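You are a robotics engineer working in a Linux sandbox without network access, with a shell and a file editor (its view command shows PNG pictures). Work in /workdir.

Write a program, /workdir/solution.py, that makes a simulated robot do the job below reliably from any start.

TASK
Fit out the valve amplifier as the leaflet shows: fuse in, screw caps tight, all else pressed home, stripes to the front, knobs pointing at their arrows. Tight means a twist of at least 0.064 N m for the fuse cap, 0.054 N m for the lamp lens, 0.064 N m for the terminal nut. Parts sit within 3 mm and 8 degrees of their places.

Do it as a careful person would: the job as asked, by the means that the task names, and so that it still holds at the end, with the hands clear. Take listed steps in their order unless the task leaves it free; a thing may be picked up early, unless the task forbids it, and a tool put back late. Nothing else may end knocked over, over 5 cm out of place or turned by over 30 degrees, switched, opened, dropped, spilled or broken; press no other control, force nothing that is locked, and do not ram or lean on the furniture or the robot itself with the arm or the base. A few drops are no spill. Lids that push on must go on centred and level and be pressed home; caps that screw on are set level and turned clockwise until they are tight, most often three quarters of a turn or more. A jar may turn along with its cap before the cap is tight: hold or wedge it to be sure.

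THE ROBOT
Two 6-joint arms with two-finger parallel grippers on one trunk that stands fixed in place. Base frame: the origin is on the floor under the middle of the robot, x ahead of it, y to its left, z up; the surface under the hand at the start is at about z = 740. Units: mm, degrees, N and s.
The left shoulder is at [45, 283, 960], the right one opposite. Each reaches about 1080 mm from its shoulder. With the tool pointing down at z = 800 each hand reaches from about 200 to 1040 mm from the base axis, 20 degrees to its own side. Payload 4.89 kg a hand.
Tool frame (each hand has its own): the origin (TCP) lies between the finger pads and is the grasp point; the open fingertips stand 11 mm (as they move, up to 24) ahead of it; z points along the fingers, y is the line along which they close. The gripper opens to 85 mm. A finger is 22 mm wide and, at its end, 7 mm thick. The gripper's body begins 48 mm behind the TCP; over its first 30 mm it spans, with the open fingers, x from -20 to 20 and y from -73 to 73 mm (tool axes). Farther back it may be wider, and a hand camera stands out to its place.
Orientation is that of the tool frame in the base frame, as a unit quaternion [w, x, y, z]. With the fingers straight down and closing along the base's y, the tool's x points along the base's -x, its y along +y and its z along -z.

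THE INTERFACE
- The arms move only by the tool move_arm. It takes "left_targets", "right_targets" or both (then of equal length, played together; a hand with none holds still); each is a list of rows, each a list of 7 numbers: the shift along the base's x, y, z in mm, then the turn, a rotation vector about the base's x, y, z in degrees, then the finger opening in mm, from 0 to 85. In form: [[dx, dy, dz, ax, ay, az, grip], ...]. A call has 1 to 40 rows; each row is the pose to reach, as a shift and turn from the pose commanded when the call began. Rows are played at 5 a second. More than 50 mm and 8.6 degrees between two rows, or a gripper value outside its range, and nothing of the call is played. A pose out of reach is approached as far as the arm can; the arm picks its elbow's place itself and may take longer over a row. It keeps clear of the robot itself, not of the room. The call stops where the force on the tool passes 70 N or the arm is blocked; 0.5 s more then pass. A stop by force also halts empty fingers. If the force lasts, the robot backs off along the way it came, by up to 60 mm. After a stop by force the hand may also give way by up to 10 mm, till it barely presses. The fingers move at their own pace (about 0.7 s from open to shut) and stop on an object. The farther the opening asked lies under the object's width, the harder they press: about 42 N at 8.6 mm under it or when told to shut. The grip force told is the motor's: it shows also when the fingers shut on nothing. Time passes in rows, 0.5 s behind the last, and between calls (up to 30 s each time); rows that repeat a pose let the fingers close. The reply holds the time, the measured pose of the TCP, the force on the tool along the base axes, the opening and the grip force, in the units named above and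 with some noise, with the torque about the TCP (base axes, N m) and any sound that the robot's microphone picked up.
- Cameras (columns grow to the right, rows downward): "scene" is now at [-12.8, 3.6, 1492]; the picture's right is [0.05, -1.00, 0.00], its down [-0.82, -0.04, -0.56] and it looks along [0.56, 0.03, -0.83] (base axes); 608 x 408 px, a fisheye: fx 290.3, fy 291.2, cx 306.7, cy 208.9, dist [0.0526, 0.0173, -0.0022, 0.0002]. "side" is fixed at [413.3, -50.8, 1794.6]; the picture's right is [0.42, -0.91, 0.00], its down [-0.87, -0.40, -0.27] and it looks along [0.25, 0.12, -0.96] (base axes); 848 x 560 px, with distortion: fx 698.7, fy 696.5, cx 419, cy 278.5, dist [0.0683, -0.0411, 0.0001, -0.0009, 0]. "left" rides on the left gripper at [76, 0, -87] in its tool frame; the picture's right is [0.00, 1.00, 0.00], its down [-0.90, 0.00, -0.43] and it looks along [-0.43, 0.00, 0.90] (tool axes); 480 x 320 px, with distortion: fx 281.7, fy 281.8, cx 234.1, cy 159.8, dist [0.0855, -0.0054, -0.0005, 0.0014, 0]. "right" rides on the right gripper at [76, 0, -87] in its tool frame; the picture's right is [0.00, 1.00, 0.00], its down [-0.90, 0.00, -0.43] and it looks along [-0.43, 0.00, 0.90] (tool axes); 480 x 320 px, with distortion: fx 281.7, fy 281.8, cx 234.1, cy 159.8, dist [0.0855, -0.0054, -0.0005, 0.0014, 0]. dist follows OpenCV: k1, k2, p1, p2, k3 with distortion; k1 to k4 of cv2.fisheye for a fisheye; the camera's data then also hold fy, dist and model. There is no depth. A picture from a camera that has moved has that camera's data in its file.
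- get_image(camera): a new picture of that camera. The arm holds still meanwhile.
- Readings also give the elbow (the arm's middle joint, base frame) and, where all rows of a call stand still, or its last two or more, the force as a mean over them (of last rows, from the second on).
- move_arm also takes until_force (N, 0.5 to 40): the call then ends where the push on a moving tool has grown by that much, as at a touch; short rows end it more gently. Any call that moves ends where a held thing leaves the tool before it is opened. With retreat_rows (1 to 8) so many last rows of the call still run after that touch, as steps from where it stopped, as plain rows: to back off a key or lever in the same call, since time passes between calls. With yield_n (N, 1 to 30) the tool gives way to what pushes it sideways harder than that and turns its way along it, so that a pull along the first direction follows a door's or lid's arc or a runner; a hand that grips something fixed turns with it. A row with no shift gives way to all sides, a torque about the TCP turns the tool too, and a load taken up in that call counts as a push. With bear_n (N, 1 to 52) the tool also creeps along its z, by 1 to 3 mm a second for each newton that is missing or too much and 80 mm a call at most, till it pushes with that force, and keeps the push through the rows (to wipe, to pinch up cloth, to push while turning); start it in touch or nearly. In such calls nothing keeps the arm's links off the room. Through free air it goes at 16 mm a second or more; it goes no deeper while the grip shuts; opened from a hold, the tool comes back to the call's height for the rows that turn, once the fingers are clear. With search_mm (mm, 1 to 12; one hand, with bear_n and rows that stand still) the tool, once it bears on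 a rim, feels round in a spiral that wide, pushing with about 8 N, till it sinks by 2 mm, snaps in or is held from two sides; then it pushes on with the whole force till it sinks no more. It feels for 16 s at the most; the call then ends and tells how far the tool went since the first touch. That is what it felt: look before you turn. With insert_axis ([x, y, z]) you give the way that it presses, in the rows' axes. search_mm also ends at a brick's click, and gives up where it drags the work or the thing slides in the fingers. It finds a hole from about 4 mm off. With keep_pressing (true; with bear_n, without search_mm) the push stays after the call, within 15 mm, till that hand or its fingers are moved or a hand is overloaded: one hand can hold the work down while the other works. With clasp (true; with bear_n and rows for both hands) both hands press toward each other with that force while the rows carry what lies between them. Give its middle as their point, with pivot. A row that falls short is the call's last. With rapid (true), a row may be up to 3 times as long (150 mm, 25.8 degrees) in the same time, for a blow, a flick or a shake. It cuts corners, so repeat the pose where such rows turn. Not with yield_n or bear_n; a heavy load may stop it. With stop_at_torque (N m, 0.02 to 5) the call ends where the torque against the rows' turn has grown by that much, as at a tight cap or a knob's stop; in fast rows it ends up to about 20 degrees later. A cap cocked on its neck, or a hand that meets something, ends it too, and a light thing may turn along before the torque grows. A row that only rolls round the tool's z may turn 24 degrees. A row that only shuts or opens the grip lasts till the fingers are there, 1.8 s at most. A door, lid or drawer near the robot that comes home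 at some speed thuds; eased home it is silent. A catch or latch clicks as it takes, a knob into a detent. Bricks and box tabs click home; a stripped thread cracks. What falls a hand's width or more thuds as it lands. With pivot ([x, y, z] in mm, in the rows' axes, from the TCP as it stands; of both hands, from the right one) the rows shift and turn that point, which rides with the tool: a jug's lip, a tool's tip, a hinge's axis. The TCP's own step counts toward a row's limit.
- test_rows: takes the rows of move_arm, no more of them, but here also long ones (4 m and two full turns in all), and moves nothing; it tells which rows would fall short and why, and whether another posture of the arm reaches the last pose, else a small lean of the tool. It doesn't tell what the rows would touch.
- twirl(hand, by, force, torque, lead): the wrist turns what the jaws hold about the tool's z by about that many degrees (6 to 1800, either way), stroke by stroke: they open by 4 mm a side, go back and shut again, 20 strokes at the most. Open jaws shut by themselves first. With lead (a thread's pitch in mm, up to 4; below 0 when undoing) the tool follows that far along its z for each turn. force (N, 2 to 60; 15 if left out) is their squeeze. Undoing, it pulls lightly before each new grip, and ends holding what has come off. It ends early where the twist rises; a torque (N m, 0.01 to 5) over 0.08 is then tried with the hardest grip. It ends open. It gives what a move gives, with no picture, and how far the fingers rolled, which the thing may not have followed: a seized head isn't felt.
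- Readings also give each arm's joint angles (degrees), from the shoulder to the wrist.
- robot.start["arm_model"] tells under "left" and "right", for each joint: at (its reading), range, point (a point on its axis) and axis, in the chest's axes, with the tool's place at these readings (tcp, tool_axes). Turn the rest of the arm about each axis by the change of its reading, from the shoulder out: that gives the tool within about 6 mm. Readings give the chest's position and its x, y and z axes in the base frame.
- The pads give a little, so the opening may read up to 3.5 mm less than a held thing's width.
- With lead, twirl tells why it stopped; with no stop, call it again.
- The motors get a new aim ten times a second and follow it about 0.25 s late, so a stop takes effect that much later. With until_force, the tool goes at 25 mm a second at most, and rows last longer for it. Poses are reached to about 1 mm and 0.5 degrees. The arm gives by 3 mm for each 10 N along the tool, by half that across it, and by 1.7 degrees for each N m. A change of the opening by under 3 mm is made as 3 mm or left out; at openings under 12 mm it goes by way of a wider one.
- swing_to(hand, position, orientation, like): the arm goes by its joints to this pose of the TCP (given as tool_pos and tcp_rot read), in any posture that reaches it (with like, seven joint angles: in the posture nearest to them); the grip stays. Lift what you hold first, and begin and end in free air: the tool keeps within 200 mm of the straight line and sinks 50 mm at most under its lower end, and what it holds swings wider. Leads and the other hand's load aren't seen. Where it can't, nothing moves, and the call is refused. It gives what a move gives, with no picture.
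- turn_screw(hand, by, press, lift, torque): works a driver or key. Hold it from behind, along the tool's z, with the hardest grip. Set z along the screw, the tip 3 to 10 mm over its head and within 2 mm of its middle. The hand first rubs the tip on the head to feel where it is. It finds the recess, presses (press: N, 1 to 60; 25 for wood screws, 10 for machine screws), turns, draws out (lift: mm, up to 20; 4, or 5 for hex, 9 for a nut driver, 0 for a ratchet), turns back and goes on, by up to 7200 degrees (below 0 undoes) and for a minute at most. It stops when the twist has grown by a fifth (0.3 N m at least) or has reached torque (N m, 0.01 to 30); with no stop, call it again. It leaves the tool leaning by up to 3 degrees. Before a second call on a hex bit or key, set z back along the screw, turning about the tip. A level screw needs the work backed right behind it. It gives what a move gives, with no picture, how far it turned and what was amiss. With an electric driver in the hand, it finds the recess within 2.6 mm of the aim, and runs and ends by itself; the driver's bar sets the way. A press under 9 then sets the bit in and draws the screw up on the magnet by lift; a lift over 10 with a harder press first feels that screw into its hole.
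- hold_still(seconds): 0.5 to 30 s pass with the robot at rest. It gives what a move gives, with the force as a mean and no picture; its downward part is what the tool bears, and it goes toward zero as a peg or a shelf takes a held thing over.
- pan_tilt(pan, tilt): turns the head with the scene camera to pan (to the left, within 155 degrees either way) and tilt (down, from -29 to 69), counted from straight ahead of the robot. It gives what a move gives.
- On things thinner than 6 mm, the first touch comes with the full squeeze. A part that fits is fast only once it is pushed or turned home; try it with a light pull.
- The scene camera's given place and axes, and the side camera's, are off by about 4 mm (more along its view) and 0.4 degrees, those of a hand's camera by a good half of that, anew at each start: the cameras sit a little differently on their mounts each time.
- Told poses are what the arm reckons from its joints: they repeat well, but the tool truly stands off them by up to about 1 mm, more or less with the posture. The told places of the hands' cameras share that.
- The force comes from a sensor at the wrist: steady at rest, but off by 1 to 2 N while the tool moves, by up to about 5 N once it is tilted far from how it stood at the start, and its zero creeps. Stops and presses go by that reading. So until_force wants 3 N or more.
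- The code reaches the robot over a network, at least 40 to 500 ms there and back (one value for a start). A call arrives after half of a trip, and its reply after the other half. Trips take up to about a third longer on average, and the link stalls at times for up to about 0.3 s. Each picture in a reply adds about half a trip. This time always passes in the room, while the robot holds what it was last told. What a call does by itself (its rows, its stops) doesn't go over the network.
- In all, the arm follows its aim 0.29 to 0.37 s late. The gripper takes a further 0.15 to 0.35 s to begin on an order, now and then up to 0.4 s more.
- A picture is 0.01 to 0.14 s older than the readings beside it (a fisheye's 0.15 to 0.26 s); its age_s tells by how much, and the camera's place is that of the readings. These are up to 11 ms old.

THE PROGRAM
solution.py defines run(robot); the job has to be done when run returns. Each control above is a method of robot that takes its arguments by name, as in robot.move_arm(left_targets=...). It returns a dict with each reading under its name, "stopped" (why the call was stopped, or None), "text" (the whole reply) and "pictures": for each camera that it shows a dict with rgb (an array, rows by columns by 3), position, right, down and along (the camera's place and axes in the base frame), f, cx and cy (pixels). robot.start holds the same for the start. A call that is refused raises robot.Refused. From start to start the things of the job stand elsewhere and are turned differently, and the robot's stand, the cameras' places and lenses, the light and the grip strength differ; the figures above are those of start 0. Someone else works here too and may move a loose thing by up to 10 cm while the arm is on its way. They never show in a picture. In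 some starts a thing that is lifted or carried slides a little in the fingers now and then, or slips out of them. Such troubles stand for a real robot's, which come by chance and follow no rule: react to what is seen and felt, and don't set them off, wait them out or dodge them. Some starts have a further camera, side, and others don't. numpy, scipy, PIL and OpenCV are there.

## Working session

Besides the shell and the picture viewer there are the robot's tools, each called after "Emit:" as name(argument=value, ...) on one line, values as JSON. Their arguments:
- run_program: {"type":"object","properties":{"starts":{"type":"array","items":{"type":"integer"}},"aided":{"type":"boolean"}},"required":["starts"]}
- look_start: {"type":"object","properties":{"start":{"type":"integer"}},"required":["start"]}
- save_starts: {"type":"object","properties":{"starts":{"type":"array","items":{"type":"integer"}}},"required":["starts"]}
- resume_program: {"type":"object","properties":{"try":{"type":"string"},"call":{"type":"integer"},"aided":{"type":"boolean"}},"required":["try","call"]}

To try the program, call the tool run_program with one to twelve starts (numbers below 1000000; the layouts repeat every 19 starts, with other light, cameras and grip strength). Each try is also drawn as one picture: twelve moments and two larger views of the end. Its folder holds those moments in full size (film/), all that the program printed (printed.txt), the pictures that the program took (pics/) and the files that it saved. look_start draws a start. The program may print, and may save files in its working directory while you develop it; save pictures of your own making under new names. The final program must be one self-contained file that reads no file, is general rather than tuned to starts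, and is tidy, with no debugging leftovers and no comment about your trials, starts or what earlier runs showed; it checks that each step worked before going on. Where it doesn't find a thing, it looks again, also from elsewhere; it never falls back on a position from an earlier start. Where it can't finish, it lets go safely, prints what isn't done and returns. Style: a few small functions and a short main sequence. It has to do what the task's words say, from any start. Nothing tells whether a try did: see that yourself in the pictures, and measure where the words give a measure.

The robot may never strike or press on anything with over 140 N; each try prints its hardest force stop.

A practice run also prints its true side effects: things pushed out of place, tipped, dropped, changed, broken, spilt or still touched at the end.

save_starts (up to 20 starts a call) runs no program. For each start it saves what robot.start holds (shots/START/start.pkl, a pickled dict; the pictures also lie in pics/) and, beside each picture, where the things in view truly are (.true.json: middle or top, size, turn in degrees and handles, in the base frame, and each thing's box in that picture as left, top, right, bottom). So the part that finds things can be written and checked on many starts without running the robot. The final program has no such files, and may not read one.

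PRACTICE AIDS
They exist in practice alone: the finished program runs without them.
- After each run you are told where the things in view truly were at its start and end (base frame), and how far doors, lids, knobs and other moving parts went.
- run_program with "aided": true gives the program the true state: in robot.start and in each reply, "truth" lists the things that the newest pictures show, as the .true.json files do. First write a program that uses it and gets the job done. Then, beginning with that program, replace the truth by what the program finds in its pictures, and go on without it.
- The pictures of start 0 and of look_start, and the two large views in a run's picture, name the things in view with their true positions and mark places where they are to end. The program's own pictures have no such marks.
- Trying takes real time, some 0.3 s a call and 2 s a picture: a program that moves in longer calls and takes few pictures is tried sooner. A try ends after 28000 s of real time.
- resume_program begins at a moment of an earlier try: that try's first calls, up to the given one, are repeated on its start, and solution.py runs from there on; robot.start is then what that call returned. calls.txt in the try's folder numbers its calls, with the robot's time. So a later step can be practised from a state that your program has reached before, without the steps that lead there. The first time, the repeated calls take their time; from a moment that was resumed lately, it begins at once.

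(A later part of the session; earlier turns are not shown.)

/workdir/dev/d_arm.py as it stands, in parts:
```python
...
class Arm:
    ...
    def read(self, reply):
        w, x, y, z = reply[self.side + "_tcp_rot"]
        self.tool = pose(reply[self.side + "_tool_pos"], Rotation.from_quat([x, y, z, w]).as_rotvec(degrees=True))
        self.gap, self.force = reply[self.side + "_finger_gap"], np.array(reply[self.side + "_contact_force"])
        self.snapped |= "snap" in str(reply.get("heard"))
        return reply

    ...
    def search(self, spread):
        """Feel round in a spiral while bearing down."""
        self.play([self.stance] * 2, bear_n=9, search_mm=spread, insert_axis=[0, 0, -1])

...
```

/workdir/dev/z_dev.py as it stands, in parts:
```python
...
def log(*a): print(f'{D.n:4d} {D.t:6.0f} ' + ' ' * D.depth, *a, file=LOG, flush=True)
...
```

Emit:
run_program(starts=[79,84,110,77,80,81,83,85,87,89,93,113], aided=true)

```text
start 79: the program ran to its end; ended at 2727 s after 1114 calls; force stops 0; side effects: none; picture: runs/029_start79/film.png
truly, at the start (base frame, mm): amplifier chassis middle [640.0, 95.0, 793.0], turned -90.0 degrees; cartridge fuse middle [462.0, 373.0, 760.0], turned 91.0 degrees; output valve middle [673.0, 308.0, 807.0], turned 91.0 degrees; output valve middle [672.0, 376.0, 807.0], turned 91.0 degrees; rectifier valve middle [603.0, 307.0, 796.0], turned 91.0 degrees; driver valve middle [463.0, 305.0, 780.0], turned 91.0 degrees; driver valve middle [533.0, 306.0, 780.0], turned 91.0 degrees; filter capacitor middle [494.0, 216.0, 754.0], turned -177.0 degrees; filter capacitor middle [827.0, 356.0, 754.0], turned -41.0 degrees; screening can middle [415.0, -157.0, 755.0], turned -67.0 degrees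; screening can middle [518.0, -256.0, 755.0], turned 153.0 degrees; pointer knob middle [664.0, -114.0, 748.0], turned -102.0 degrees; pointer knob middle [766.0, -187.0, 748.0], turned -118.0 degrees; pointer knob middle [681.0, -159.0, 748.0], turned -71.0 degrees; fuse cap middle [608.0, -113.0, 749.0], turned -124.0 degrees; lamp lens middle [494.0, -67.0, 749.0], turned -86.0 degrees
truly, at the end (base frame, mm): amplifier chassis middle [640.0, 95.0, 793.0], turned -90.0 degrees; cartridge fuse middle [578.0, 223.0, 808.0], turned 75.0 degrees; output valve middle [651.0, 4.0, 844.0], turned 90.0 degrees; output valve middle [641.0, 166.0, 810.0], turned 88.0 degrees; rectifier valve middle [698.0, 95.0, 826.0], turned 90.0 degrees; driver valve middle [637.0, 124.0, 810.0], turned -90.0 degrees; driver valve middle [637.0, 66.0, 810.0], turned 90.0 degrees; filter capacitor middle [698.0, 143.0, 812.0], turned 90.0 degrees; filter capacitor middle [698.0, 47.0, 812.0], turned 90.0 degrees; screening can middle [637.0, 124.0, 819.0], turned -2.0 degrees; screening can middle [637.0, 66.0, 819.0], turned 91.0 degrees; pointer knob middle [578.0, 137.0, 801.0], turned -89.0 degrees; pointer knob middle [578.0, 53.0, 801.0], turned -89.0 degrees; pointer knob middle [578.0, 95.0, 801.0], turned -90.0 degrees; fuse cap middle [578.0, 223.0, 815.0], turned -103.0 degrees; lamp lens middle [578.0, 182.0, 803.0], turned -112.0 degrees
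Looking again: the output valve is not in its seat.
Looking again: the output valve does not go in.
Looking again: the output valve is not where it was seen.
Looking again: the fingers did not close on the output valve.
dev stop

start 84: the program ran to its end; ended at 2141 s after 890 calls; force stops 0; side effects: none; picture: runs/029_start84/film.png
truly, at the start (base frame, mm): amplifier chassis middle [645.0, 0.0, 793.0], turned -159.0 degrees; cartridge fuse middle [545.0, 284.0, 760.0], turned 90.0 degrees; output valve middle [755.0, 216.0, 807.0], turned 90.0 degrees; output valve middle [755.0, 284.0, 807.0], turned 90.0 degrees; rectifier valve middle [685.0, 216.0, 796.0], turned 90.0 degrees; driver valve middle [545.0, 216.0, 780.0], turned 90.0 degrees; driver valve middle [615.0, 216.0, 780.0], turned 90.0 degrees; filter capacitor middle [549.0, 165.0, 754.0], turned -100.0 degrees; filter capacitor middle [624.0, 170.0, 753.0], turned -90.0 degrees; screening can middle [530.0, -252.0, 755.0], turned 18.0 degrees; screening can middle [788.0, -246.0, 755.0], turned -117.0 degrees; pointer knob middle [780.0, -172.0, 748.0], turned 147.0 degrees; pointer knob middle [733.0, -170.0, 748.0], turned -93.0 degrees; pointer knob middle [714.0, -255.0, 748.0], turned -97.0 degrees; fuse cap middle [591.0, -212.0, 753.0], turned -103.0 degrees; lamp lens middle [551.0, -193.0, 749.0], turned -21.0 degrees
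truly, at the end (base frame, mm): amplifier chassis middle [645.0, 0.0, 793.0], turned -159.0 degrees; cartridge fuse middle [743.0, 103.0, 808.0], turned 96.0 degrees; output valve middle [727.0, 34.0, 837.0], turned 21.0 degrees; output valve middle [562.0, -29.0, 837.0], turned 21.0 degrees; rectifier valve middle [666.0, -54.0, 826.0], turned 21.0 degrees; driver valve middle [671.0, 13.0, 810.0], turned 111.0 degrees; driver valve middle [617.0, -7.0, 810.0], turned 21.0 degrees; filter capacitor middle [710.0, -37.0, 812.0], turned 21.0 degrees; filter capacitor middle [621.0, -71.0, 812.0], turned 21.0 degrees; screening can middle [671.0, 13.0, 819.0], turned 154.0 degrees; screening can middle [617.0, -7.0, 819.0], turned -128.0 degrees; pointer knob middle [584.0, 43.0, 801.0], turned -159.0 degrees; pointer knob middle [623.0, 58.0, 801.0], turned -159.0 degrees; pointer knob middle [662.0, 73.0, 801.0], turned -157.0 degrees; fuse cap middle [742.0, 104.0, 815.0], turned -20.0 degrees; lamp lens middle [704.0, 89.0, 803.0], turned 30.0 degrees
The amplifier is fitted out.

start 110: the program ran to its end; ended at 2266 s after 895 calls; force stops 0; side effects: none; picture: runs/029_start110/film.png
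truly, at the start (base frame, mm): amplifier chassis middle [618.0, -34.0, 793.0], turned -2.0 degrees; cartridge fuse middle [495.0, 234.0, 760.0], turned 90.0 degrees; output valve middle [705.0, 166.0, 807.0], turned 90.0 degrees; output valve middle [705.0, 234.0, 807.0], turned 90.0 degrees; rectifier valve middle [635.0, 166.0, 796.0], turned 90.0 degrees; driver valve middle [495.0, 166.0, 780.0], turned 90.0 degrees; driver valve middle [565.0, 166.0, 780.0], turned 90.0 degrees; filter capacitor middle [687.0, 100.0, 754.0], turned -120.0 degrees; filter capacitor middle [436.0, 177.0, 754.0], turned 175.0 degrees; screening can middle [588.0, -174.0, 755.0], turned -4.0 degrees; screening can middle [540.0, -420.0, 755.0], turned -3.0 degrees; pointer knob middle [723.0, -187.0, 748.0], turned -153.0 degrees; pointer knob middle [747.0, -250.0, 748.0], turned -23.0 degrees; pointer knob middle [577.0, -225.0, 748.0], turned -99.0 degrees; fuse cap middle [510.0, -318.0, 749.0], turned -160.0 degrees; lamp lens middle [621.0, -315.0, 749.0], turned -96.0 degrees
truly, at the end (base frame, mm): amplifier chassis middle [618.0, -34.0, 793.0], turned -2.0 degrees; cartridge fuse middle [488.0, -91.0, 808.0], turned -78.0 degrees; output valve middle [707.0, -40.0, 837.0], turned 178.0 degrees; output valve middle [530.0, -34.0, 837.0], turned 178.0 degrees; rectifier valve middle [621.0, 24.0, 826.0], turned 178.0 degrees; driver valve middle [589.0, -36.0, 810.0], turned 178.0 degrees; driver valve middle [647.0, -38.0, 810.0], turned 88.0 degrees; filter capacitor middle [668.0, 22.0, 812.0], turned 178.0 degrees; filter capacitor middle [572.0, 26.0, 812.0], turned 178.0 degrees; screening can middle [647.0, -38.0, 819.0], turned -155.0 degrees; screening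 can middle [589.0, -36.0, 819.0], turned 28.0 degrees; pointer knob middle [616.0, -96.0, 801.0], turned -3.0 degrees; pointer knob middle [658.0, -98.0, 801.0], turned 0.0 degrees; pointer knob middle [574.0, -94.0, 801.0], turned 0.0 degrees; fuse cap middle [488.0, -91.0, 815.0], turned 107.0 degrees; lamp lens middle [529.0, -93.0, 803.0], turned -53.0 degrees
The amplifier is fitted out.

start 77: the program ran to its end; ended at 2928 s after 1122 calls; force stops 0; side effects: none; picture: runs/029_start77/film.png
truly, at the start (base frame, mm): amplifier chassis middle [640.0, 45.0, 793.0], turned -90.0 degrees; cartridge fuse middle [495.0, 334.0, 760.0], turned 90.0 degrees; output valve middle [705.0, 266.0, 807.0], turned 90.0 degrees; output valve middle [705.0, 334.0, 807.0], turned 90.0 degrees; rectifier valve middle [635.0, 266.0, 796.0], turned 90.0 degrees; driver valve middle [495.0, 266.0, 780.0], turned 90.0 degrees; driver valve middle [565.0, 266.0, 780.0], turned 90.0 degrees; filter capacitor middle [819.0, 307.0, 754.0], turned 13.0 degrees; filter capacitor middle [498.0, 192.0, 754.0], turned 126.0 degrees; screening can middle [431.0, -351.0, 755.0], turned 48.0 degrees; screening can middle [480.0, -144.0, 755.0], turned -162.0 degrees; pointer knob middle [720.0, -194.0, 748.0], turned 161.0 degrees; pointer knob middle [538.0, -236.0, 748.0], turned 64.0 degrees; pointer knob middle [473.0, -61.0, 748.0], turned -59.0 degrees; fuse cap middle [687.0, -150.0, 749.0], turned -180.0 degrees; lamp lens middle [457.0, 87.0, 749.0], turned -166.0 degrees
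truly, at the end (base frame, mm): amplifier chassis middle [640.0, 45.0, 793.0], turned -90.0 degrees; cartridge fuse middle [578.0, 173.0, 808.0], turned 74.0 degrees; output valve middle [637.0, -43.0, 837.0], turned 90.0 degrees; output valve middle [637.0, 133.0, 837.0], turned 90.0 degrees; rectifier valve middle [699.0, 45.0, 826.0], turned 90.0 degrees; driver valve middle [637.0, 74.0, 810.0], turned 0.0 degrees; driver valve middle [637.0, 16.0, 810.0], turned 90.0 degrees; filter capacitor middle [698.0, -3.0, 812.0], turned 90.0 degrees; filter capacitor middle [698.0, 93.0, 812.0], turned 90.0 degrees; screening can middle [637.0, 74.0, 819.0], turned 109.0 degrees; screening can middle [637.0, 16.0, 819.0], turned -12.0 degrees; pointer knob middle [578.0, 3.0, 801.0], turned -90.0 degrees; pointer knob middle [578.0, 45.0, 801.0], turned -92.0 degrees; pointer knob middle [578.0, 87.0, 801.0], turned -90.0 degrees; fuse cap middle [578.0, 173.0, 815.0], turned -120.0 degrees; lamp lens middle [578.0, 132.0, 803.0], turned 152.0 degrees
Looking again: the screening can does not go in.
Looking again: the screening can does not go in.
The amplifier is fitted out.

start 80: the program ran to its end; ended at 2169 s after 819 calls; force stops 0; side effects: none; picture: runs/029_start80/film.png
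truly, at the start (base frame, mm): amplifier chassis middle [640.0, 95.0, 793.0], turned -90.0 degrees; cartridge fuse middle [496.0, 373.0, 760.0], turned 87.0 degrees; output valve middle [703.0, 295.0, 807.0], turned 87.0 degrees; output valve middle [706.0, 363.0, 807.0], turned 87.0 degrees; rectifier valve middle [633.0, 298.0, 796.0], turned 87.0 degrees; driver valve middle [493.0, 305.0, 780.0], turned 87.0 degrees; driver valve middle [563.0, 301.0, 780.0], turned 87.0 degrees; filter capacitor middle [413.0, 366.0, 754.0], turned 163.0 degrees; filter capacitor middle [473.0, 75.0, 754.0], turned -73.0 degrees; screening can middle [508.0, -114.0, 755.0], turned -87.0 degrees; screening can middle [443.0, -88.0, 755.0], turned -104.0 degrees; pointer knob middle [636.0, -97.0, 748.0], turned 56.0 degrees; pointer knob middle [696.0, -179.0, 748.0], turned -102.0 degrees; pointer knob middle [590.0, -136.0, 748.0], turned -106.0 degrees; fuse cap middle [499.0, -178.0, 753.0], turned -104.0 degrees; lamp lens middle [687.0, -137.0, 749.0], turned -94.0 degrees
truly, at the end (base frame, mm): amplifier chassis middle [640.0, 95.0, 793.0], turned -90.0 degrees; cartridge fuse middle [578.0, 223.0, 808.0], turned 30.0 degrees; output valve middle [637.0, 183.0, 837.0], turned 90.0 degrees; output valve middle [638.0, 7.0, 837.0], turned 90.0 degrees; rectifier valve middle [698.0, 95.0, 826.0], turned 90.0 degrees; driver valve middle [637.0, 124.0, 810.0], turned 90.0 degrees; driver valve middle [637.0, 66.0, 810.0], turned 90.0 degrees; filter capacitor middle [698.0, 143.0, 812.0], turned 90.0 degrees; filter capacitor middle [698.0, 47.0, 812.0], turned 90.0 degrees; screening can middle [637.0, 66.0, 819.0], turned -30.0 degrees; screening can middle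 [637.0, 124.0, 819.0], turned -150.0 degrees; pointer knob middle [578.0, 95.0, 801.0], turned -89.0 degrees; pointer knob middle [578.0, 53.0, 801.0], turned -90.0 degrees; pointer knob middle [578.0, 137.0, 801.0], turned -89.0 degrees; fuse cap middle [578.0, 223.0, 815.0], turned -23.0 degrees; lamp lens middle [578.0, 182.0, 803.0], turned 28.0 degrees
The amplifier is fitted out.

start 81: the program ran to its end; ended at 2340 s after 951 calls; force stops 0; side effects: none; picture: runs/029_start81/film.png
truly, at the start (base frame, mm): amplifier chassis middle [690.0, 95.0, 793.0], turned -90.0 degrees; cartridge fuse middle [584.0, 384.0, 760.0], turned 90.0 degrees; output valve middle [794.0, 316.0, 807.0], turned 90.0 degrees; output valve middle [794.0, 384.0, 807.0], turned 90.0 degrees; rectifier valve middle [724.0, 316.0, 796.0], turned 90.0 degrees; driver valve middle [584.0, 316.0, 780.0], turned 90.0 degrees; driver valve middle [654.0, 316.0, 780.0], turned 90.0 degrees; filter capacitor middle [478.0, 327.0, 754.0], turned 27.0 degrees; filter capacitor middle [479.0, 191.0, 754.0], turned 43.0 degrees; screening can middle [629.0, -265.0, 755.0], turned 71.0 degrees; screening can middle [761.0, -130.0, 755.0], turned 87.0 degrees; pointer knob middle [699.0, -85.0, 748.0], turned -92.0 degrees; pointer knob middle [706.0, -152.0, 748.0], turned -92.0 degrees; pointer knob middle [664.0, -156.0, 748.0], turned -91.0 degrees; fuse cap middle [557.0, -191.0, 753.0], turned -99.0 degrees; lamp lens middle [616.0, -124.0, 749.0], turned -53.0 degrees
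truly, at the end (base frame, mm): amplifier chassis middle [690.0, 95.0, 793.0], turned -90.0 degrees; cartridge fuse middle [628.0, 223.0, 808.0], turned 15.0 degrees; output valve middle [687.0, 183.0, 837.0], turned 90.0 degrees; output valve middle [687.0, 7.0, 837.0], turned 90.0 degrees; rectifier valve middle [749.0, 95.0, 826.0], turned 90.0 degrees; driver valve middle [687.0, 124.0, 810.0], turned 0.0 degrees; driver valve middle [687.0, 66.0, 810.0], turned 90.0 degrees; filter capacitor middle [748.0, 143.0, 812.0], turned 90.0 degrees; filter capacitor middle [748.0, 47.0, 812.0], turned 90.0 degrees; screening can middle [687.0, 124.0, 819.0], turned -149.0 degrees; screening can middle [687.0, 66.0, 819.0], turned -83.0 degrees; pointer knob middle [628.0, 95.0, 801.0], turned -90.0 degrees; pointer knob middle [628.0, 53.0, 801.0], turned -89.0 degrees; pointer knob middle [628.0, 137.0, 801.0], turned -89.0 degrees; fuse cap middle [628.0, 223.0, 815.0], turned -50.0 degrees; lamp lens middle [628.0, 182.0, 803.0], turned -109.0 degrees
Looking again: the black nut is not where it was seen.
Looking again: the fingers met something on their way to the screening can.
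The amplifier is fitted out.

start 83: the program ran to its end; ended at 2284 s after 883 calls; force stops 0; side effects: none; picture: runs/029_start83/film.png
truly, at the start (base frame, mm): amplifier chassis middle [690.0, 95.0, 793.0], turned -90.0 degrees; cartridge fuse middle [565.0, 368.0, 760.0], turned 88.0 degrees; output valve middle [772.0, 291.0, 807.0], turned 88.0 degrees; output valve middle [775.0, 359.0, 807.0], turned 88.0 degrees; rectifier valve middle [702.0, 294.0, 796.0], turned 88.0 degrees; driver valve middle [563.0, 300.0, 780.0], turned 88.0 degrees; driver valve middle [632.0, 297.0, 780.0], turned 88.0 degrees; filter capacitor middle [478.0, 357.0, 754.0], turned 129.0 degrees; filter capacitor middle [485.0, 44.0, 754.0], turned -180.0 degrees; screening can middle [783.0, -158.0, 755.0], turned -13.0 degrees; screening can middle [545.0, -290.0, 755.0], turned 139.0 degrees; pointer knob middle [705.0, -124.0, 748.0], turned -110.0 degrees; pointer knob middle [560.0, -138.0, 748.0], turned 105.0 degrees; pointer knob middle [556.0, -11.0, 748.0], turned -102.0 degrees; fuse cap middle [545.0, -189.0, 753.0], turned -74.0 degrees; lamp lens middle [547.0, 32.0, 749.0], turned -38.0 degrees
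truly, at the end (base frame, mm): amplifier chassis middle [690.0, 95.0, 793.0], turned -90.0 degrees; cartridge fuse middle [628.0, 223.0, 808.0], turned 165.0 degrees; output valve middle [687.0, 183.0, 837.0], turned 90.0 degrees; output valve middle [687.0, 6.0, 837.0], turned 90.0 degrees; rectifier valve middle [748.0, 95.0, 826.0], turned 90.0 degrees; driver valve middle [687.0, 124.0, 810.0], turned 0.0 degrees; driver valve middle [688.0, 65.0, 810.0], turned 0.0 degrees; filter capacitor middle [748.0, 143.0, 812.0], turned 90.0 degrees; filter capacitor middle [748.0, 47.0, 812.0], turned 90.0 degrees; screening can middle [687.0, 66.0, 819.0], turned -116.0 degrees; screening can middle [687.0, 124.0, 819.0], turned -45.0 degrees; pointer knob middle [628.0, 53.0, 801.0], turned -90.0 degrees; pointer knob middle [628.0, 95.0, 801.0], turned -90.0 degrees; pointer knob middle [628.0, 137.0, 801.0], turned -90.0 degrees; fuse cap middle [628.0, 223.0, 815.0], turned -86.0 degrees; lamp lens middle [628.0, 182.0, 803.0], turned -157.0 degrees
Looking again: the knob is not where it was seen.
The amplifier is fitted out.

start 85: the program ran to its end; ended at 1635 s after 646 calls; force stops 0; side effects: none; picture: runs/029_start85/film.png
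truly, at the start (base frame, mm): amplifier chassis middle [562.0, 34.0, 793.0], turned -157.0 degrees; cartridge fuse middle [485.0, 318.0, 760.0], turned 89.0 degrees; output valve middle [694.0, 247.0, 807.0], turned 89.0 degrees; output valve middle [695.0, 315.0, 807.0], turned 89.0 degrees; rectifier valve middle [624.0, 248.0, 796.0], turned 89.0 degrees; driver valve middle [484.0, 250.0, 780.0], turned 89.0 degrees; driver valve middle [554.0, 249.0, 780.0], turned 89.0 degrees; filter capacitor middle [437.0, 214.0, 753.0], turned -128.0 degrees; filter capacitor middle [767.0, 308.0, 754.0], turned 0.0 degrees; screening can middle [716.0, -233.0, 755.0], turned -175.0 degrees; screening can middle [524.0, -320.0, 755.0], turned 129.0 degrees; pointer knob middle [640.0, -178.0, 748.0], turned 21.0 degrees; pointer knob middle [633.0, -237.0, 748.0], turned -88.0 degrees; pointer knob middle [528.0, -194.0, 748.0], turned 130.0 degrees; fuse cap middle [535.0, -140.0, 753.0], turned -85.0 degrees; lamp lens middle [763.0, -57.0, 749.0], turned -158.0 degrees
truly, at the end (base frame, mm): amplifier chassis middle [562.0, 34.0, 793.0], turned -157.0 degrees; cartridge fuse middle [656.0, 141.0, 808.0], turned -38.0 degrees; output valve middle [694.0, 247.0, 807.0], turned 89.0 degrees; output valve middle [695.0, 315.0, 807.0], turned 89.0 degrees; rectifier valve middle [624.0, 248.0, 796.0], turned 89.0 degrees; driver valve middle [484.0, 250.0, 780.0], turned 89.0 degrees; driver valve middle [554.0, 249.0, 780.0], turned 89.0 degrees; filter capacitor middle [437.0, 214.0, 753.0], turned -128.0 degrees; filter capacitor middle [767.0, 308.0, 754.0], turned 0.0 degrees; screening can middle [716.0, -233.0, 755.0], turned -175.0 degrees; screening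 can middle [524.0, -320.0, 755.0], turned 129.0 degrees; pointer knob middle [640.0, -178.0, 748.0], turned 21.0 degrees; pointer knob middle [633.0, -237.0, 748.0], turned -88.0 degrees; pointer knob middle [589.0, 105.0, 801.0], turned -121.0 degrees; fuse cap middle [656.0, 141.0, 815.0], turned -135.0 degrees; lamp lens middle [618.0, 125.0, 803.0], turned -144.0 degrees
Looking again: the fuse cap is not where it was seen.
Looking again: the mark of the knob is not to be seen.
Looking again: the mark of the knob is not to be seen.
Looking again: the mark of the knob is not to be seen.
dev stop

start 87: the program ran to its end; ended at 2188 s after 885 calls; force stops 0; side effects: none; picture: runs/029_start87/film.png
truly, at the start (base frame, mm): amplifier chassis middle [708.0, -57.0, 793.0], turned -92.0 degrees; cartridge fuse middle [545.0, 234.0, 760.0], turned 90.0 degrees; output valve middle [755.0, 166.0, 807.0], turned 90.0 degrees; output valve middle [755.0, 234.0, 807.0], turned 90.0 degrees; rectifier valve middle [685.0, 166.0, 796.0], turned 90.0 degrees; driver valve middle [545.0, 166.0, 780.0], turned 90.0 degrees; driver valve middle [615.0, 166.0, 780.0], turned 90.0 degrees; filter capacitor middle [504.0, 27.0, 754.0], turned 126.0 degrees; filter capacitor middle [462.0, 165.0, 754.0], turned -169.0 degrees; screening can middle [544.0, -190.0, 755.0], turned 58.0 degrees; screening can middle [779.0, -300.0, 755.0], turned 140.0 degrees; pointer knob middle [708.0, -279.0, 748.0], turned -73.0 degrees; pointer knob middle [577.0, -321.0, 748.0], turned -129.0 degrees; pointer knob middle [691.0, -328.0, 748.0], turned -83.0 degrees; fuse cap middle [632.0, -314.0, 753.0], turned -104.0 degrees; lamp lens middle [506.0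, -49.0, 749.0], turned -107.0 degrees
truly, at the end (base frame, mm): amplifier chassis middle [708.0, -57.0, 793.0], turned -92.0 degrees; cartridge fuse middle [650.0, 73.0, 808.0], turned -47.0 degrees; output valve middle [708.0, 31.0, 837.0], turned 88.0 degrees; output valve middle [702.0, -145.0, 837.0], turned 88.0 degrees; rectifier valve middle [766.0, -59.0, 826.0], turned 88.0 degrees; driver valve middle [706.0, -28.0, 810.0], turned 88.0 degrees; driver valve middle [704.0, -86.0, 810.0], turned 88.0 degrees; filter capacitor middle [764.0, -107.0, 812.0], turned 88.0 degrees; filter capacitor middle [768.0, -11.0, 812.0], turned 88.0 degrees; screening can middle [706.0, -28.0, 819.0], turned -115.0 degrees; screening can middle [704.0, -86.0, 819.0], turned 164.0 degrees; pointer knob middle [644.0, -97.0, 801.0], turned -93.0 degrees; pointer knob middle [647.0, -13.0, 801.0], turned -92.0 degrees; pointer knob middle [646.0, -55.0, 801.0], turned -92.0 degrees; fuse cap middle [650.0, 73.0, 815.0], turned -30.0 degrees; lamp lens middle [649.0, 32.0, 803.0], turned -91.0 degrees
Looking again: the screening can is not where it was seen.
The amplifier is fitted out.

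start 89: the program ran to its end; ended at 2282 s after 798 calls; force stops 0; side effects: none; picture: runs/029_start89/film.png
truly, at the start (base frame, mm): amplifier chassis middle [740.0, 45.0, 793.0], turned -90.0 degrees; cartridge fuse middle [629.0, 325.0, 760.0], turned 91.0 degrees; output valve middle [839.0, 259.0, 807.0], turned 91.0 degrees; output valve middle [839.0, 327.0, 807.0], turned 91.0 degrees; rectifier valve middle [769.0, 258.0, 796.0], turned 91.0 degrees; driver valve middle [630.0, 257.0, 780.0], turned 91.0 degrees; driver valve middle [699.0, 258.0, 780.0], turned 91.0 degrees; filter capacitor middle [557.0, 135.0, 754.0], turned -102.0 degrees; filter capacitor middle [542.0, 311.0, 754.0], turned 122.0 degrees; screening can middle [624.0, -171.0, 755.0], turned -98.0 degrees; screening can middle [570.0, 43.0, 755.0], turned 143.0 degrees; pointer knob middle [743.0, -184.0, 748.0], turned -159.0 degrees; pointer knob middle [747.0, -231.0, 748.0], turned -83.0 degrees; pointer knob middle [578.0, -111.0, 748.0], turned -93.0 degrees; fuse cap middle [757.0, -141.0, 753.0], turned -121.0 degrees; lamp lens middle [802.0, -165.0, 749.0], turned -85.0 degrees
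truly, at the end (base frame, mm): amplifier chassis middle [740.0, 45.0, 793.0], turned -90.0 degrees; cartridge fuse middle [678.0, 173.0, 808.0], turned -135.0 degrees; output valve middle [738.0, -43.0, 837.0], turned 90.0 degrees; output valve middle [737.0, 133.0, 837.0], turned 90.0 degrees; rectifier valve middle [798.0, 45.0, 826.0], turned 90.0 degrees; driver valve middle [737.0, 74.0, 810.0], turned -180.0 degrees; driver valve middle [737.0, 16.0, 810.0], turned 90.0 degrees; filter capacitor middle [798.0, -3.0, 812.0], turned 90.0 degrees; filter capacitor middle [798.0, 93.0, 812.0], turned 90.0 degrees; screening can middle [737.0, 16.0, 819.0], turned 76.0 degrees; screening can middle [737.0, 74.0, 819.0], turned -118.0 degrees; pointer knob middle [678.0, 45.0, 801.0], turned -92.0 degrees; pointer knob middle [678.0, 3.0, 801.0], turned -89.0 degrees; pointer knob middle [678.0, 87.0, 801.0], turned -89.0 degrees; fuse cap middle [678.0, 173.0, 815.0], turned 78.0 degrees; lamp lens middle [678.0, 132.0, 803.0], turned -96.0 degrees
The amplifier is fitted out.

start 93: the program ran to its end; ended at 1997 s after 795 calls; force stops 0; side effects: none; picture: runs/029_start93/film.png
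truly, at the start (base frame, mm): amplifier chassis middle [740.0, -5.0, 793.0], turned -90.0 degrees; cartridge fuse middle [595.0, 284.0, 760.0], turned 90.0 degrees; output valve middle [805.0, 216.0, 807.0], turned 90.0 degrees; output valve middle [805.0, 284.0, 807.0], turned 90.0 degrees; rectifier valve middle [735.0, 216.0, 796.0], turned 90.0 degrees; driver valve middle [595.0, 216.0, 780.0], turned 90.0 degrees; driver valve middle [665.0, 216.0, 780.0], turned 90.0 degrees; filter capacitor middle [531.0, 112.0, 754.0], turned -169.0 degrees; filter capacitor middle [545.0, 8.0, 754.0], turned -41.0 degrees; screening can middle [572.0, -428.0, 755.0], turned -98.0 degrees; screening can middle [536.0, -219.0, 755.0], turned 131.0 degrees; pointer knob middle [718.0, -196.0, 748.0], turned -92.0 degrees; pointer knob middle [825.0, -234.0, 748.0], turned -70.0 degrees; pointer knob middle [660.0, -222.0, 748.0], turned -114.0 degrees; fuse cap middle [599.0, -231.0, 753.0], turned -97.0 degrees; lamp lens middle [691.0, -270.0, 749.0], turned 180.0 degrees
truly, at the end (base frame, mm): amplifier chassis middle [740.0, -5.0, 793.0], turned -90.0 degrees; cartridge fuse middle [678.0, 123.0, 808.0], turned 30.0 degrees; output valve middle [738.0, -93.0, 837.0], turned 90.0 degrees; output valve middle [738.0, 83.0, 837.0], turned 90.0 degrees; rectifier valve middle [798.0, -5.0, 826.0], turned 90.0 degrees; driver valve middle [737.0, 24.0, 810.0], turned 90.0 degrees; driver valve middle [737.0, -34.0, 810.0], turned 90.0 degrees; filter capacitor middle [798.0, 43.0, 812.0], turned 90.0 degrees; filter capacitor middle [798.0, -53.0, 812.0], turned 90.0 degrees; screening can middle [737.0, -34.0, 819.0], turned 136.0 degrees; screening can middle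 [737.0, 24.0, 819.0], turned 166.0 degrees; pointer knob middle [678.0, -5.0, 801.0], turned -88.0 degrees; pointer knob middle [678.0, -47.0, 801.0], turned -88.0 degrees; pointer knob middle [678.0, 37.0, 801.0], turned -90.0 degrees; fuse cap middle [678.0, 123.0, 815.0], turned -33.0 degrees; lamp lens middle [678.0, 82.0, 803.0], turned -57.0 degrees
The amplifier is fitted out.

start 113: the program ran to its end; ended at 2202 s after 848 calls; force stops 0; side effects: none; picture: runs/029_start113/film.png
truly, at the start (base frame, mm): amplifier chassis middle [744.0, 53.0, 793.0], turned 8.0 degrees; cartridge fuse middle [645.0, 284.0, 760.0], turned 90.0 degrees; output valve middle [855.0, 216.0, 807.0], turned 90.0 degrees; output valve middle [855.0, 284.0, 807.0], turned 90.0 degrees; rectifier valve middle [785.0, 216.0, 796.0], turned 90.0 degrees; driver valve middle [645.0, 216.0, 780.0], turned 90.0 degrees; driver valve middle [715.0, 216.0, 780.0], turned 90.0 degrees; filter capacitor middle [785.0, 284.0, 781.0], turned 90.0 degrees; filter capacitor middle [561.0, 218.0, 754.0], turned 99.0 degrees; screening can middle [654.0, -173.0, 755.0], turned 68.0 degrees; screening can middle [785.0, -130.0, 755.0], turned -107.0 degrees; pointer knob middle [905.0, -224.0, 748.0], turned -88.0 degrees; pointer knob middle [776.0, -247.0, 748.0], turned -73.0 degrees; pointer knob middle [702.0, -243.0, 748.0], turned -77.0 degrees; fuse cap middle [801.0, -191.0, 753.0], turned -65.0 degrees; lamp lens middle [863.0, -187.0, 749.0], turned -88.0 degrees
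truly, at the end (base frame, mm): amplifier chassis middle [744.0, 53.0, 793.0], turned 8.0 degrees; cartridge fuse middle [626.0, -26.0, 808.0], turned 83.0 degrees; output valve middle [832.0, 62.0, 837.0], turned -172.0 degrees; output valve middle [658.0, 38.0, 837.0], turned -172.0 degrees; rectifier valve middle [737.0, 110.0, 826.0], turned -172.0 degrees; driver valve middle [716.0, 46.0, 810.0], turned 98.0 degrees; driver valve middle [773.0, 54.0, 810.0], turned 98.0 degrees; filter capacitor middle [688.0, 104.0, 812.0], turned -172.0 degrees; filter capacitor middle [783.0, 117.0, 812.0], turned -172.0 degrees; screening can middle [716.0, 46.0, 819.0], turned 0.0 degrees; screening can middle [773.0, 54.0, 819.0], turned -54.0 degrees; pointer knob middle [794.0, -3.0, 801.0], turned 10.0 degrees; pointer knob middle [753.0, -8.0, 801.0], turned 8.0 degrees; pointer knob middle [711.0, -14.0, 801.0], turned 8.0 degrees; fuse cap middle [626.0, -26.0, 815.0], turned 23.0 degrees; lamp lens middle [666.0, -20.0, 803.0], turned -31.0 degrees
Looking again: the screening can is not where it was seen.
The amplifier is fitted out.
```

```bash
cd /workdir/dev; grep -v "merit\|twirl" ../runs/029_start79/log.txt | sed -n '/=== 15 out/,$p' | cut -c1-215 | head -64
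```

```text
 772   2060  fill =========== 15 output valve real 1438 cpu 115
 772   2060   take_hold left [673.3 375.  834.   45.7   0. ] w43 o57 c6.0 to [637.8 182.3 790.4]
 777   2068    refit -> output valve [673.  375.5 807. ] S-179 q0.42 | err [ 1.  -0.5  0. ] dyaw -0 tilt 0 n94
 777   2068    mark_in -> 0.00 -180.0
 782   2078   install 
 787   2084    refit_chassis -> [-0.5  0.3  0. ] 0.0 q0.78 n54 err [-0.1 -0.5] HELD output valve [638.2 182.8 867.1] S180 q0.00 | err [ 0.2 -0.2  0.1] dyaw -0 tilt 0 gap 41.3
 787   2084    mark_in -> 0.48 -2.5
 789   2090    sink -> 6.2 F9 [637.2 182.5 870.9  44.7  -0.2] [0.2, -2.9, 0.6]
 790   2093    sink -> 4.3 F18 [637.5 182.3 869.   44.7   0. ] [0.5, -3.8, 0.7]
 792   2096   press 
 795   2104    heard snap
 795   2104    sink -> 0.1 F25 [638.8 182.2 922.4  44.7   0. ] [-0.5, -2.3, 2.5]
 796   2106   is_home -> True output valve [637.2 182.5 837.4] S180 q0.00 | err [ -0.8  -0.5 -29.6] dyaw -0 tilt 0
 796   2106  fill =========== 16 output valve real 1476 cpu 116
 796   2106   take_hold left [674.1 307.  834.  -29.3   0. ] w43 o57 c6.0 to [636.9   6.3 790.4]
 800   2112    refit -> output valve [674.2 307.3 807. ] S-179 q0.44 | err [ 1.2 -0.7  0. ] dyaw -0 tilt 0 n94
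 800   2112    mark_in -> 0.78 0.4
 804   2122   install 
 808   2128    refit_chassis -> [0.2 0.4 0.1] -0.0 q0.77 n46 err [ 0.5 -0.3] HELD output valve [637.6   6.5 868.1] S180 q0.00 | err [ 0.6 -0.5  0.1] dyaw 5 tilt 0 gap 42.0
 808   2128    mark_in -> 0.53 -4.8
 810   2133    sink -> 12.6 F9 [638.1   6.1 877.3 -30.1  -0.1] [0.2, -2.7, 0.7]
 813   2137    is_caught -> False 1.7 [ 0.3 -3.1  0.4] [ 0.5 -1.3 -0.3]
 814   2155    search l [639.4, 5.5, 876.6] [-0.2, -2.0, 6.6]  [[1.2, -1.3, -0.5]]
 817   2159    is_caught -> True 4.7 [-1.  -4.4  4.6] [0.5 0.2 4.5]
 818   2162    sink -> 11.7 F18 [640.7   5.  876.4 -30.4  -0.1] [1.3, -1.7, 1.1]
 821   2166    is_caught -> False 0.7 [ 0.5 -3.4  0.3] [ 0.2 -2.4  1.3]
 824   2172    sink -> 13.2 F9 [638.    5.6 877.9 -30.3   0.2] [-0.1, -2.8, 0.4]
 827   2176    is_caught -> False 0.1 [ 0.1 -2.2 -0.8] [ 0.  -2.  -0.2]
 828   2193    search l [642.3, 1.3, 874.5] [5.8, 3.9, 6.2]  [[4.6, -4.7, -3.4]]
 831   2197    is_caught -> False -4.6 [4.5 3.1 3.7] [ 1.2 -0.3  6.8]
 834   2203    sink -> 10.6 F9 [637.4   7.  875.3 -23.5   0.2] [0.5, -3.0, 0.9]
 837   2208    is_caught -> False -0.5 [ 0.7 -2.2  0. ] [ 0.  -2.4 -0.4]
 838   2225    search l [639.1, 3.5, 872.4] [-0.3, -5.5, 4.7]  [[1.6, -3.3, -2.8]]
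 839   2228    sink -> 7.2 F18 [640.    2.8 871.9 -21.6   0.1] [1.9, -4.8, -0.2]
 841   2231   press 
 845   2241    sink -> -16.4 F25 [637.    5.8 905.9 -14.8   0.1] [-0.7, -2.0, 1.1]
 846   2242  TROUBLE the output valve is not in its seat ['run', 'fill_all', 'fill', 'is_home']
 846   2242  last reply: t: 2242.1 left_tool_pos: [636.8, 6.2, 945.1] left_tcp_rot: [-0.003, 0.129, 0.992, -0.003] left_contact_force: [-0.3, -1.9, -0.3] left_moment: [0.28, -0.04, -0.03] left_finger_gap: 0.0 left_g
 846   2242  let_go 
 847   2244  survey 
 902   2317  survey -> chassis [639.6  94.1] 90.0 rack [568.6 339.5] 0.9 cloud 54235 output valve 634,182 0.29*0.34
 902   2317  fill =========== 16 output valve real 1699 cpu 127
 902   2317   find_mark 
 905   2332    refit -> output valve [639.1 184.1 837. ] S0 q0.31 | err [2.1 1.1 0. ] dyaw -180 tilt 0 n122
 905   2332    mark_in -> 0.97 -176.6
 905   2332   take_hold right [639.1 184.1 864.  -41.6   0. ] w43 o57 c6.0 to [642.7 182.1 790. ]
 910   2340    refit -> output valve [638.2 185.5 837. ] S-177 q0.32 | err [1.2 2.5 0. ] dyaw 3 tilt 0 n92
 910   2340    mark_in -> 0.00 -180.0
 914   2350   heard pop
 914   2350   install 
 919   2358    refit_chassis -> [-4.7  0.3 -1.9] 0.9 q0.36 n33 err [-5.1 -0.5] HELD output valve [642.8 182.6 866.7] S-0 q0.34 | err [ 1.8 -2.4  4.7] dyaw -0 tilt 0 gap 41.3
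 919   2358    mark_in -> 0.03 -25.2
 921   2362    sink -> 21.0 F9 [636.2 182.6 883.5 135.8  -0. ] [1.0, 0.0, 0.8]
 924   2366    is_caught -> False 0.1 [ 0.2  0.3 -0.2] [ 0.7 -0.3 -1.3]
 925   2384    search r [638.7, 180.0, 881.5] [-3.7, 0.6, 6.4]  [[2.2, -2.5, -1.9]]
 928   2388    is_caught -> True 5.4 [-0.3  3.4  3.6] [-4.  -0.5  5. ]
 929   2391    sink -> 19.1 F18 [639.9 180.  881.6 136.2  -0.3] [-0.1, 0.3, 1.0]
 932   2395    is_caught -> False 2.6 [1.1 0.1 1.8] [-2.  -0.5  1. ]
 935   2400    sink -> 20.4 F9 [635.8 182.2 882.9 136.2  -0.4] [1.1, -0.5, 0.8]
 938   2404    is_caught -> False -0.0 [ 0.7 -0.3 -0.8] [ 0.4  0.  -0.7]
 939   2421    search r [641.1, 183.6, 880.5] [-6.6, -5.5, 7.5]  [[4.4, 0.9, -2.4]]
 942   2426    is_caught -> True 5.1 [-6.1 -3.4  5.8] [-8.7 -8.   6.3]
 943   2429    sink -> 16.2 F18 [643.8 185.3 878.7 136.   -0.3] [0.1, 0.3, 1.7]
 946   2433    is_caught -> False 1.3 [ 1.  -0.1  2.1] [-0.2 -0.8  0. ]
```

```bash
cd /workdir/dev; grep -v "merit\|twirl" ../runs/029_start85/log.txt | sed -n '/=== 5 knob/,$p' | cut -c1-215 | head -52
```

```text
 443   1297  fill =========== 5 knob real 874 cpu 47
 443   1297   find_mark 
 449   1306    refit -> knob [ 527.8 -194.7  748. ] S0 q0.64 | err [-0.2 -0.7  0. ] dyaw 140 tilt 0 n58
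 449   1306    mark_in -> 1.36 -137.6
 451   1311    refit -> knob [ 527.9 -194.6  748. ] S-138 q0.64 | err [-0.1 -0.6  0. ] dyaw 2 tilt 0 n57
 451   1311    mark_in -> 1.27 -2.1
 451   1311   take_hold right [ 527.9 -194.6  768.   -94.7    0. ] w22 o36 c9.8 to [576.5 107.5 793. ]
 455   1319    refit -> knob [ 528.2 -194.9  748. ] S-140 q0.51 | err [ 0.2 -0.9  0. ] dyaw 0 tilt 0 n60
 455   1319    mark_in -> 0.68 -1.1
 459   1325   install 
 463   1330    refit_chassis -> [-0.   0.   0.5] 0.1 q0.84 n56 err [-0.3  0.2] HELD knob [576.2 107.7 828.1] S-67 q0.62 | err [-11.8   4.7   6.1] dyaw 12 tilt 3 gap 22.4
 465   1333    sink -> 17.6 F5 [576.8 107.7 838.6 -22.1   0.1] [-0.4, 0.2, 0.7]
 468   1337    is_caught -> False 0.2 [-0.3  0.7 -0.2] [ 0.1  0.8 -0.2]
 469   1351    search r [581.6, 103.0, 829.4] [0.5, 0.8, 1.9]  it sank and bears again, or is held from two sides [[5.1, -4.1, -9.1]]
 472   1355    is_caught -> False 0.0 [0.3 0.7 0.1] [ 0.3  0.7 -0.3]
 475   1360    sink -> 13.7 F5 [577.4 107.8 834.7 -22.   -0.3] [0.0, 0.4, 1.0]
 478   1364    is_caught -> False 0.5 [0.3 0.  0.4] [0.  0.7 0. ]
 479   1373    search r [579.6, 104.9, 827.1] [1.6, 0.5, 0.3]  it sank and bears again, or is held from two sides [[2.8, -2.8, -7.4]]
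 482   1377    is_caught -> True 4.5 [ 0.9 -1.9  0.6] [1.6 2.7 1.1]
 483   1381    sink -> 1.2 F18 [582.  106.4 822.2 -22.    0.5] [0.0, 1.1, 0.0]
 485   1384   press 
 488   1391    sink -> 2.2 F25 [577.  107.9 835.1 -15.2   0.7] [-0.4, 0.3, 3.1]
 489   1392   find_mark 
 492   1397    refit -> knob [582.1 109.5 801.5] S-67 q0.26 | err [-6.9  4.5  0.5] dyaw -36 tilt 86 n58
 492   1397    mark_in -> 0.22 30.2
 494   1399    refit -> knob [587.5 107.5 801.5] S-67 q0.33 | err [-1.5  2.5  0.5] dyaw -36 tilt 86 n42
 494   1399    mark_in -> 0.26 -168.3
 496   1401    refit -> knob [587.1 107.4 801.5] S-67 q0.37 | err [-1.9  2.4  0.5] dyaw -36 tilt 86 n42
 496   1401    mark_in -> 0.21 -166.9
 497   1401    refit -> knob [586.5 105.4 801.5] S-67 q0.35 | err [-2.5  0.4  0.5] dyaw -36 tilt 86 n42
 497   1401    mark_in -> 0.25 44.5
 499   1404    refit -> knob [586.5 105.3 801.5] S-67 q0.34 | err [-2.5  0.3  0.5] dyaw -36 tilt 86 n41
 499   1404    mark_in -> 0.27 45.5
 500   1404    refit -> knob [586.5 105.  801.5] S-67 q0.32 | err [-2.5  0.   0.5] dyaw -36 tilt 86 n41
 500   1404    mark_in -> 0.26 47.5
 501   1404    refit -> knob [587.3 107.4 801.5] S-67 q0.34 | err [-1.7  2.4  0.5] dyaw -36 tilt 86 n42
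 501   1404    mark_in -> 0.23 -166.8
 501   1404  TROUBLE the mark of the knob is not to be seen ['run', 'fill_all', 'fill', 'is_home', 'find_mark']
 501   1404  last reply: taken
 501   1404  let_go 
 502   1408  survey 
 559   1488  survey -> chassis [561.8  34. ] -157.3 rack [589.9 282.6] -0.7 cloud 56721 knob 587,107 0.71*0.62; knob 640,-178 0.66*0.62; knob 634,-237 0.61*0.59; capacitor 767,313L 0.44*0.58; can 524,-319L 0.48*0.52
 559   1488  fill =========== 5 knob real 1022 cpu 66
 559   1488   press 
 564   1510    sink -> 2.1 F25 [576.9 107.5 835.  -74.9   0.6] [0.2, 0.5, 1.2]
 565   1511   find_mark 
 568   1514    refit -> knob [587.2 107.5 801.5] S-67 q0.38 | err [-1.8  2.5  0.5] dyaw -36 tilt 86 n42
 568   1514    mark_in -> 0.17 -169.3
 569   1514    refit -> knob [586.5 105.4 801.5] S-67 q0.32 | err [-2.5  0.4  0.5] dyaw -36 tilt 86 n42
 569   1514    mark_in -> 0.27 45.4
 571   1517    refit -> knob [586.3 105.6 801.5] S-67 q0.34 | err [-2.7  0.6  0.5] dyaw -36 tilt 86 n41
 571   1517    mark_in -> 0.27 45.6
```

```bash
cd /workdir/dev; cat > t50.py <<'E'
import re,glob,collections,numpy as np
n=0; R=collections.defaultdict(list)
for f in sorted(glob.glob('/workdir/runs/02[1-9]_start*/log.txt')+glob.glob('/workdir/runs/03*_start*/log.txt')):
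    L=open(f).read().split('\n')
    for i,l in enumerate(L):
        m=re.search(r'HELD ([a-z ]+) \[.*?err \[(.*?)\] dyaw (\S+) tilt (\S+) gap (\S+)',l)
        if m:
            e=np.array(m[2].split(),float); n+=1; dy=float(m[3]); k=m[1]
            if k=='driver valve': dy=(dy+45)%90-45
            if k not in('knob','capacitor','rectifier','output valve','driver valve'): dy=0
            mk=re.search(r'mark_in -> (\S+) (\S+)',L[i+1])
            if mk and float(mk[1])>0.3 and k!='knob': R[k].append(round(float(mk[2])+dy,1))
            if np.hypot(*e[:2])>2.2 or abs(e[2])>3 or abs(dy)>4 or float(m[4])>2: print(f[14:-8],l.split()[0],k,e,'dyaw',dy,'tilt',m[4],'gap',m[5],'|',L[i+1+bool(mk)].split('->')[-1][:10])
print(n)
for k in R: print(k,len(R[k]),sorted(R[k]))
E
python t50.py | cut -c1-330
```

```text
023_start32 240 capacitor [-1.1 -0.6 16.8] dyaw 0.0 tilt 0 gap 26.2 |  240    42
023_start33 408 rectifier [ 0.2 -0.6  6.8] dyaw 0.0 tilt 0 gap 30.7 |  408    69
023_start33 539 output valve [ 0.6 -1.4  9.8] dyaw 0.0 tilt 1 gap 41.2 |  539    96
025_start38 454 capacitor [  0.3   0.8 -11.5] dyaw 180.0 tilt 180 gap 26.2 |  -0.3 F9 [
025_start38 537 capacitor [  0.    1.4 -11.1] dyaw 180.0 tilt 179 gap 26.2 |  0.5 F9 [6
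025_start38 758 screening can [0.5 0.6 0.2] dyaw 0 tilt 180 gap 30.4 |  49.7 F5 [
025_start39 591 driver valve [-3.6 -1.4  2.5] dyaw 0.0 tilt 0 gap 20.0 |  12.3 F9 [
025_start41 424 capacitor [-0.3  3.4 14.5] dyaw -6.0 tilt 5 gap 26.4 |  25.0 F9 [
025_start41 888 output valve [ 0.2 -0.2  9.1] dyaw 0.0 tilt 1 gap 41.1 |  15.5 F9 [
025_start53 218 fuse cap [ 0.2 -0.1  0.3] dyaw 0 tilt 179 gap 17.7 |  22.2 F5 [
025_start53 310 fuse cap [ 0.7  0.4 -0.9] dyaw 0 tilt 179 gap 18.9 |  21.6 F5 [
025_start53 403 fuse cap [ 0.3  0.2 -0.5] dyaw 0 tilt 179 gap 18.9 |  23.2 F5 [
027_start45 449 knob [ 0.1  1.2 -1. ] dyaw 14.0 tilt 0 gap 22.4 |  1.5 F5 [6
027_start45 768 output valve [-0.2  1.   3.2] dyaw 0.0 tilt 1 gap 42.8 |  18.0 F9 [
027_start50 440 knob [ 0.2 -0.5 -0.9] dyaw -15.0 tilt 0 gap 22.4 |  5.5 F5 [6
027_start55 764 output valve [0.3 0.  4.3] dyaw -0.0 tilt 1 gap 41.2 |  11.3 F9 [
027_start57 518 knob [0.2 0.  5.1] dyaw -0.0 tilt 0 gap 22.8 |  6.6 F5 [5
027_start72 831 capacitor [ 0.5 -0.1  3.7] dyaw -0.0 tilt 1 gap 26.5 |  8.8 F9 [5
028_start63 141 fuse [ 2.2 -0.6  0.1] dyaw 0 tilt 1 gap 5.9 |  -0.8 F5 [
028_start69 508 knob [ 2.  -7.7  4.1] dyaw -0.0 tilt 0 gap 22.8 |  15.9 F5 [
028_start69 883 rectifier [-1.1  0.5  4.9] dyaw 0.0 tilt 0 gap 30.8 |  10.7 F9 [
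028_start69 931 output valve [-1.1  0.8  9.9] dyaw -0.0 tilt 1 gap 41.6 |  17.4 F9 [
028_start71 412 knob [ 0.6 -0.5 -3.1] dyaw -2.0 tilt 1 gap 22.3 |  -3.4 F5 [
028_start78 510 capacitor [-0.   0.3  3.4] dyaw 0.0 tilt 0 gap 26.4 |  8.5 F9 [7
028_start78 591 capacitor [-0.2  0.5  6.1] dyaw -1.0 tilt 1 gap 26.4 |  12.5 F9 [
028_start78 776 rectifier [0.4 0.3 4.1] dyaw -0.0 tilt 0 gap 30.7 |  11.9 F9 [
028_start91 870 rectifier [-1.1  1.1  3.2] dyaw -0.0 tilt 0 gap 30.7 |  10.1 F9 [
029_start113 247 black nut [295.  223.7  83.2] dyaw 0 tilt 0 gap 15.7 |  11.7 F5 [
029_start77 795 screening can [ 0.7 -1.6  0.2] dyaw 0 tilt 180 gap 30.4 |  48.6 F5 [
029_start77 892 screening can [-0.7  0.7  0.1] dyaw 0 tilt 180 gap 29.9 |  50.3 F5 [
029_start79 416 knob [ 0.7  0.4 -3.6] dyaw -2.0 tilt 0 gap 22.3 |  6.0 F5 [5
029_start79 808 output valve [ 0.6 -0.5  0.1] dyaw 5.0 tilt 0 gap 42.0 |  12.6 F9 [
029_start79 919 output valve [ 1.8 -2.4  4.7] dyaw -0.0 tilt 0 gap 41.3 |  21.0 F9 [
029_start85 463 knob [-11.8   4.7   6.1] dyaw 12.0 tilt 3 gap 22.4 |  17.6 F5 [
612
capacitor 39 [-4.5, -3.3, -3.1, -2.9, -2.9, -2.2, -2.2, -2.0, -1.9, -1.3, -1.1, -1.1, -1.1, -0.9, -0.6, 0.0, 0.1, 0.1, 0.3, 0.3, 0.4, 0.5, 0.6, 0.8, 0.8, 1.0, 1.7, 1.8, 1.9, 2.1, 2.1, 2.2, 2.4, 2.5, 2.5, 2.9, 2.9, 2.9, 3.0]
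rectifier 24 [-3.1, -2.3, -2.1, -2.0, -1.7, -1.0, -1.0, -0.8, -0.5, -0.4, -0.0, 0.0, 0.2, 0.3, 0.5, 0.7, 0.9, 1.0, 1.2, 1.7, 1.7, 1.7, 1.9, 2.7]
output valve 62 [-3.6, -2.5, -2.2, -2.1, -1.8, -1.6, -1.5, -1.4, -1.3, -1.3, -1.2, -1.1, -0.9, -0.7, -0.7, -0.7, -0.6, -0.6, -0.6, -0.5, -0.4, -0.4, -0.4, -0.3, -0.3, -0.1, 0.1, 0.2, 0.2, 0.2, 0.2, 0.3, 0.3, 0.3, 0.3, 0.4, 0.4, 0.5, 0.5, 0.6, 0.6, 0.6, 0.7, 0.7, 0.7, 0.7, 0.8, 0.9, 1.1, 1.2, 1.2, 1.2, 1.4, 1.7, 1.7, 1.8, 1.9, 1.
```

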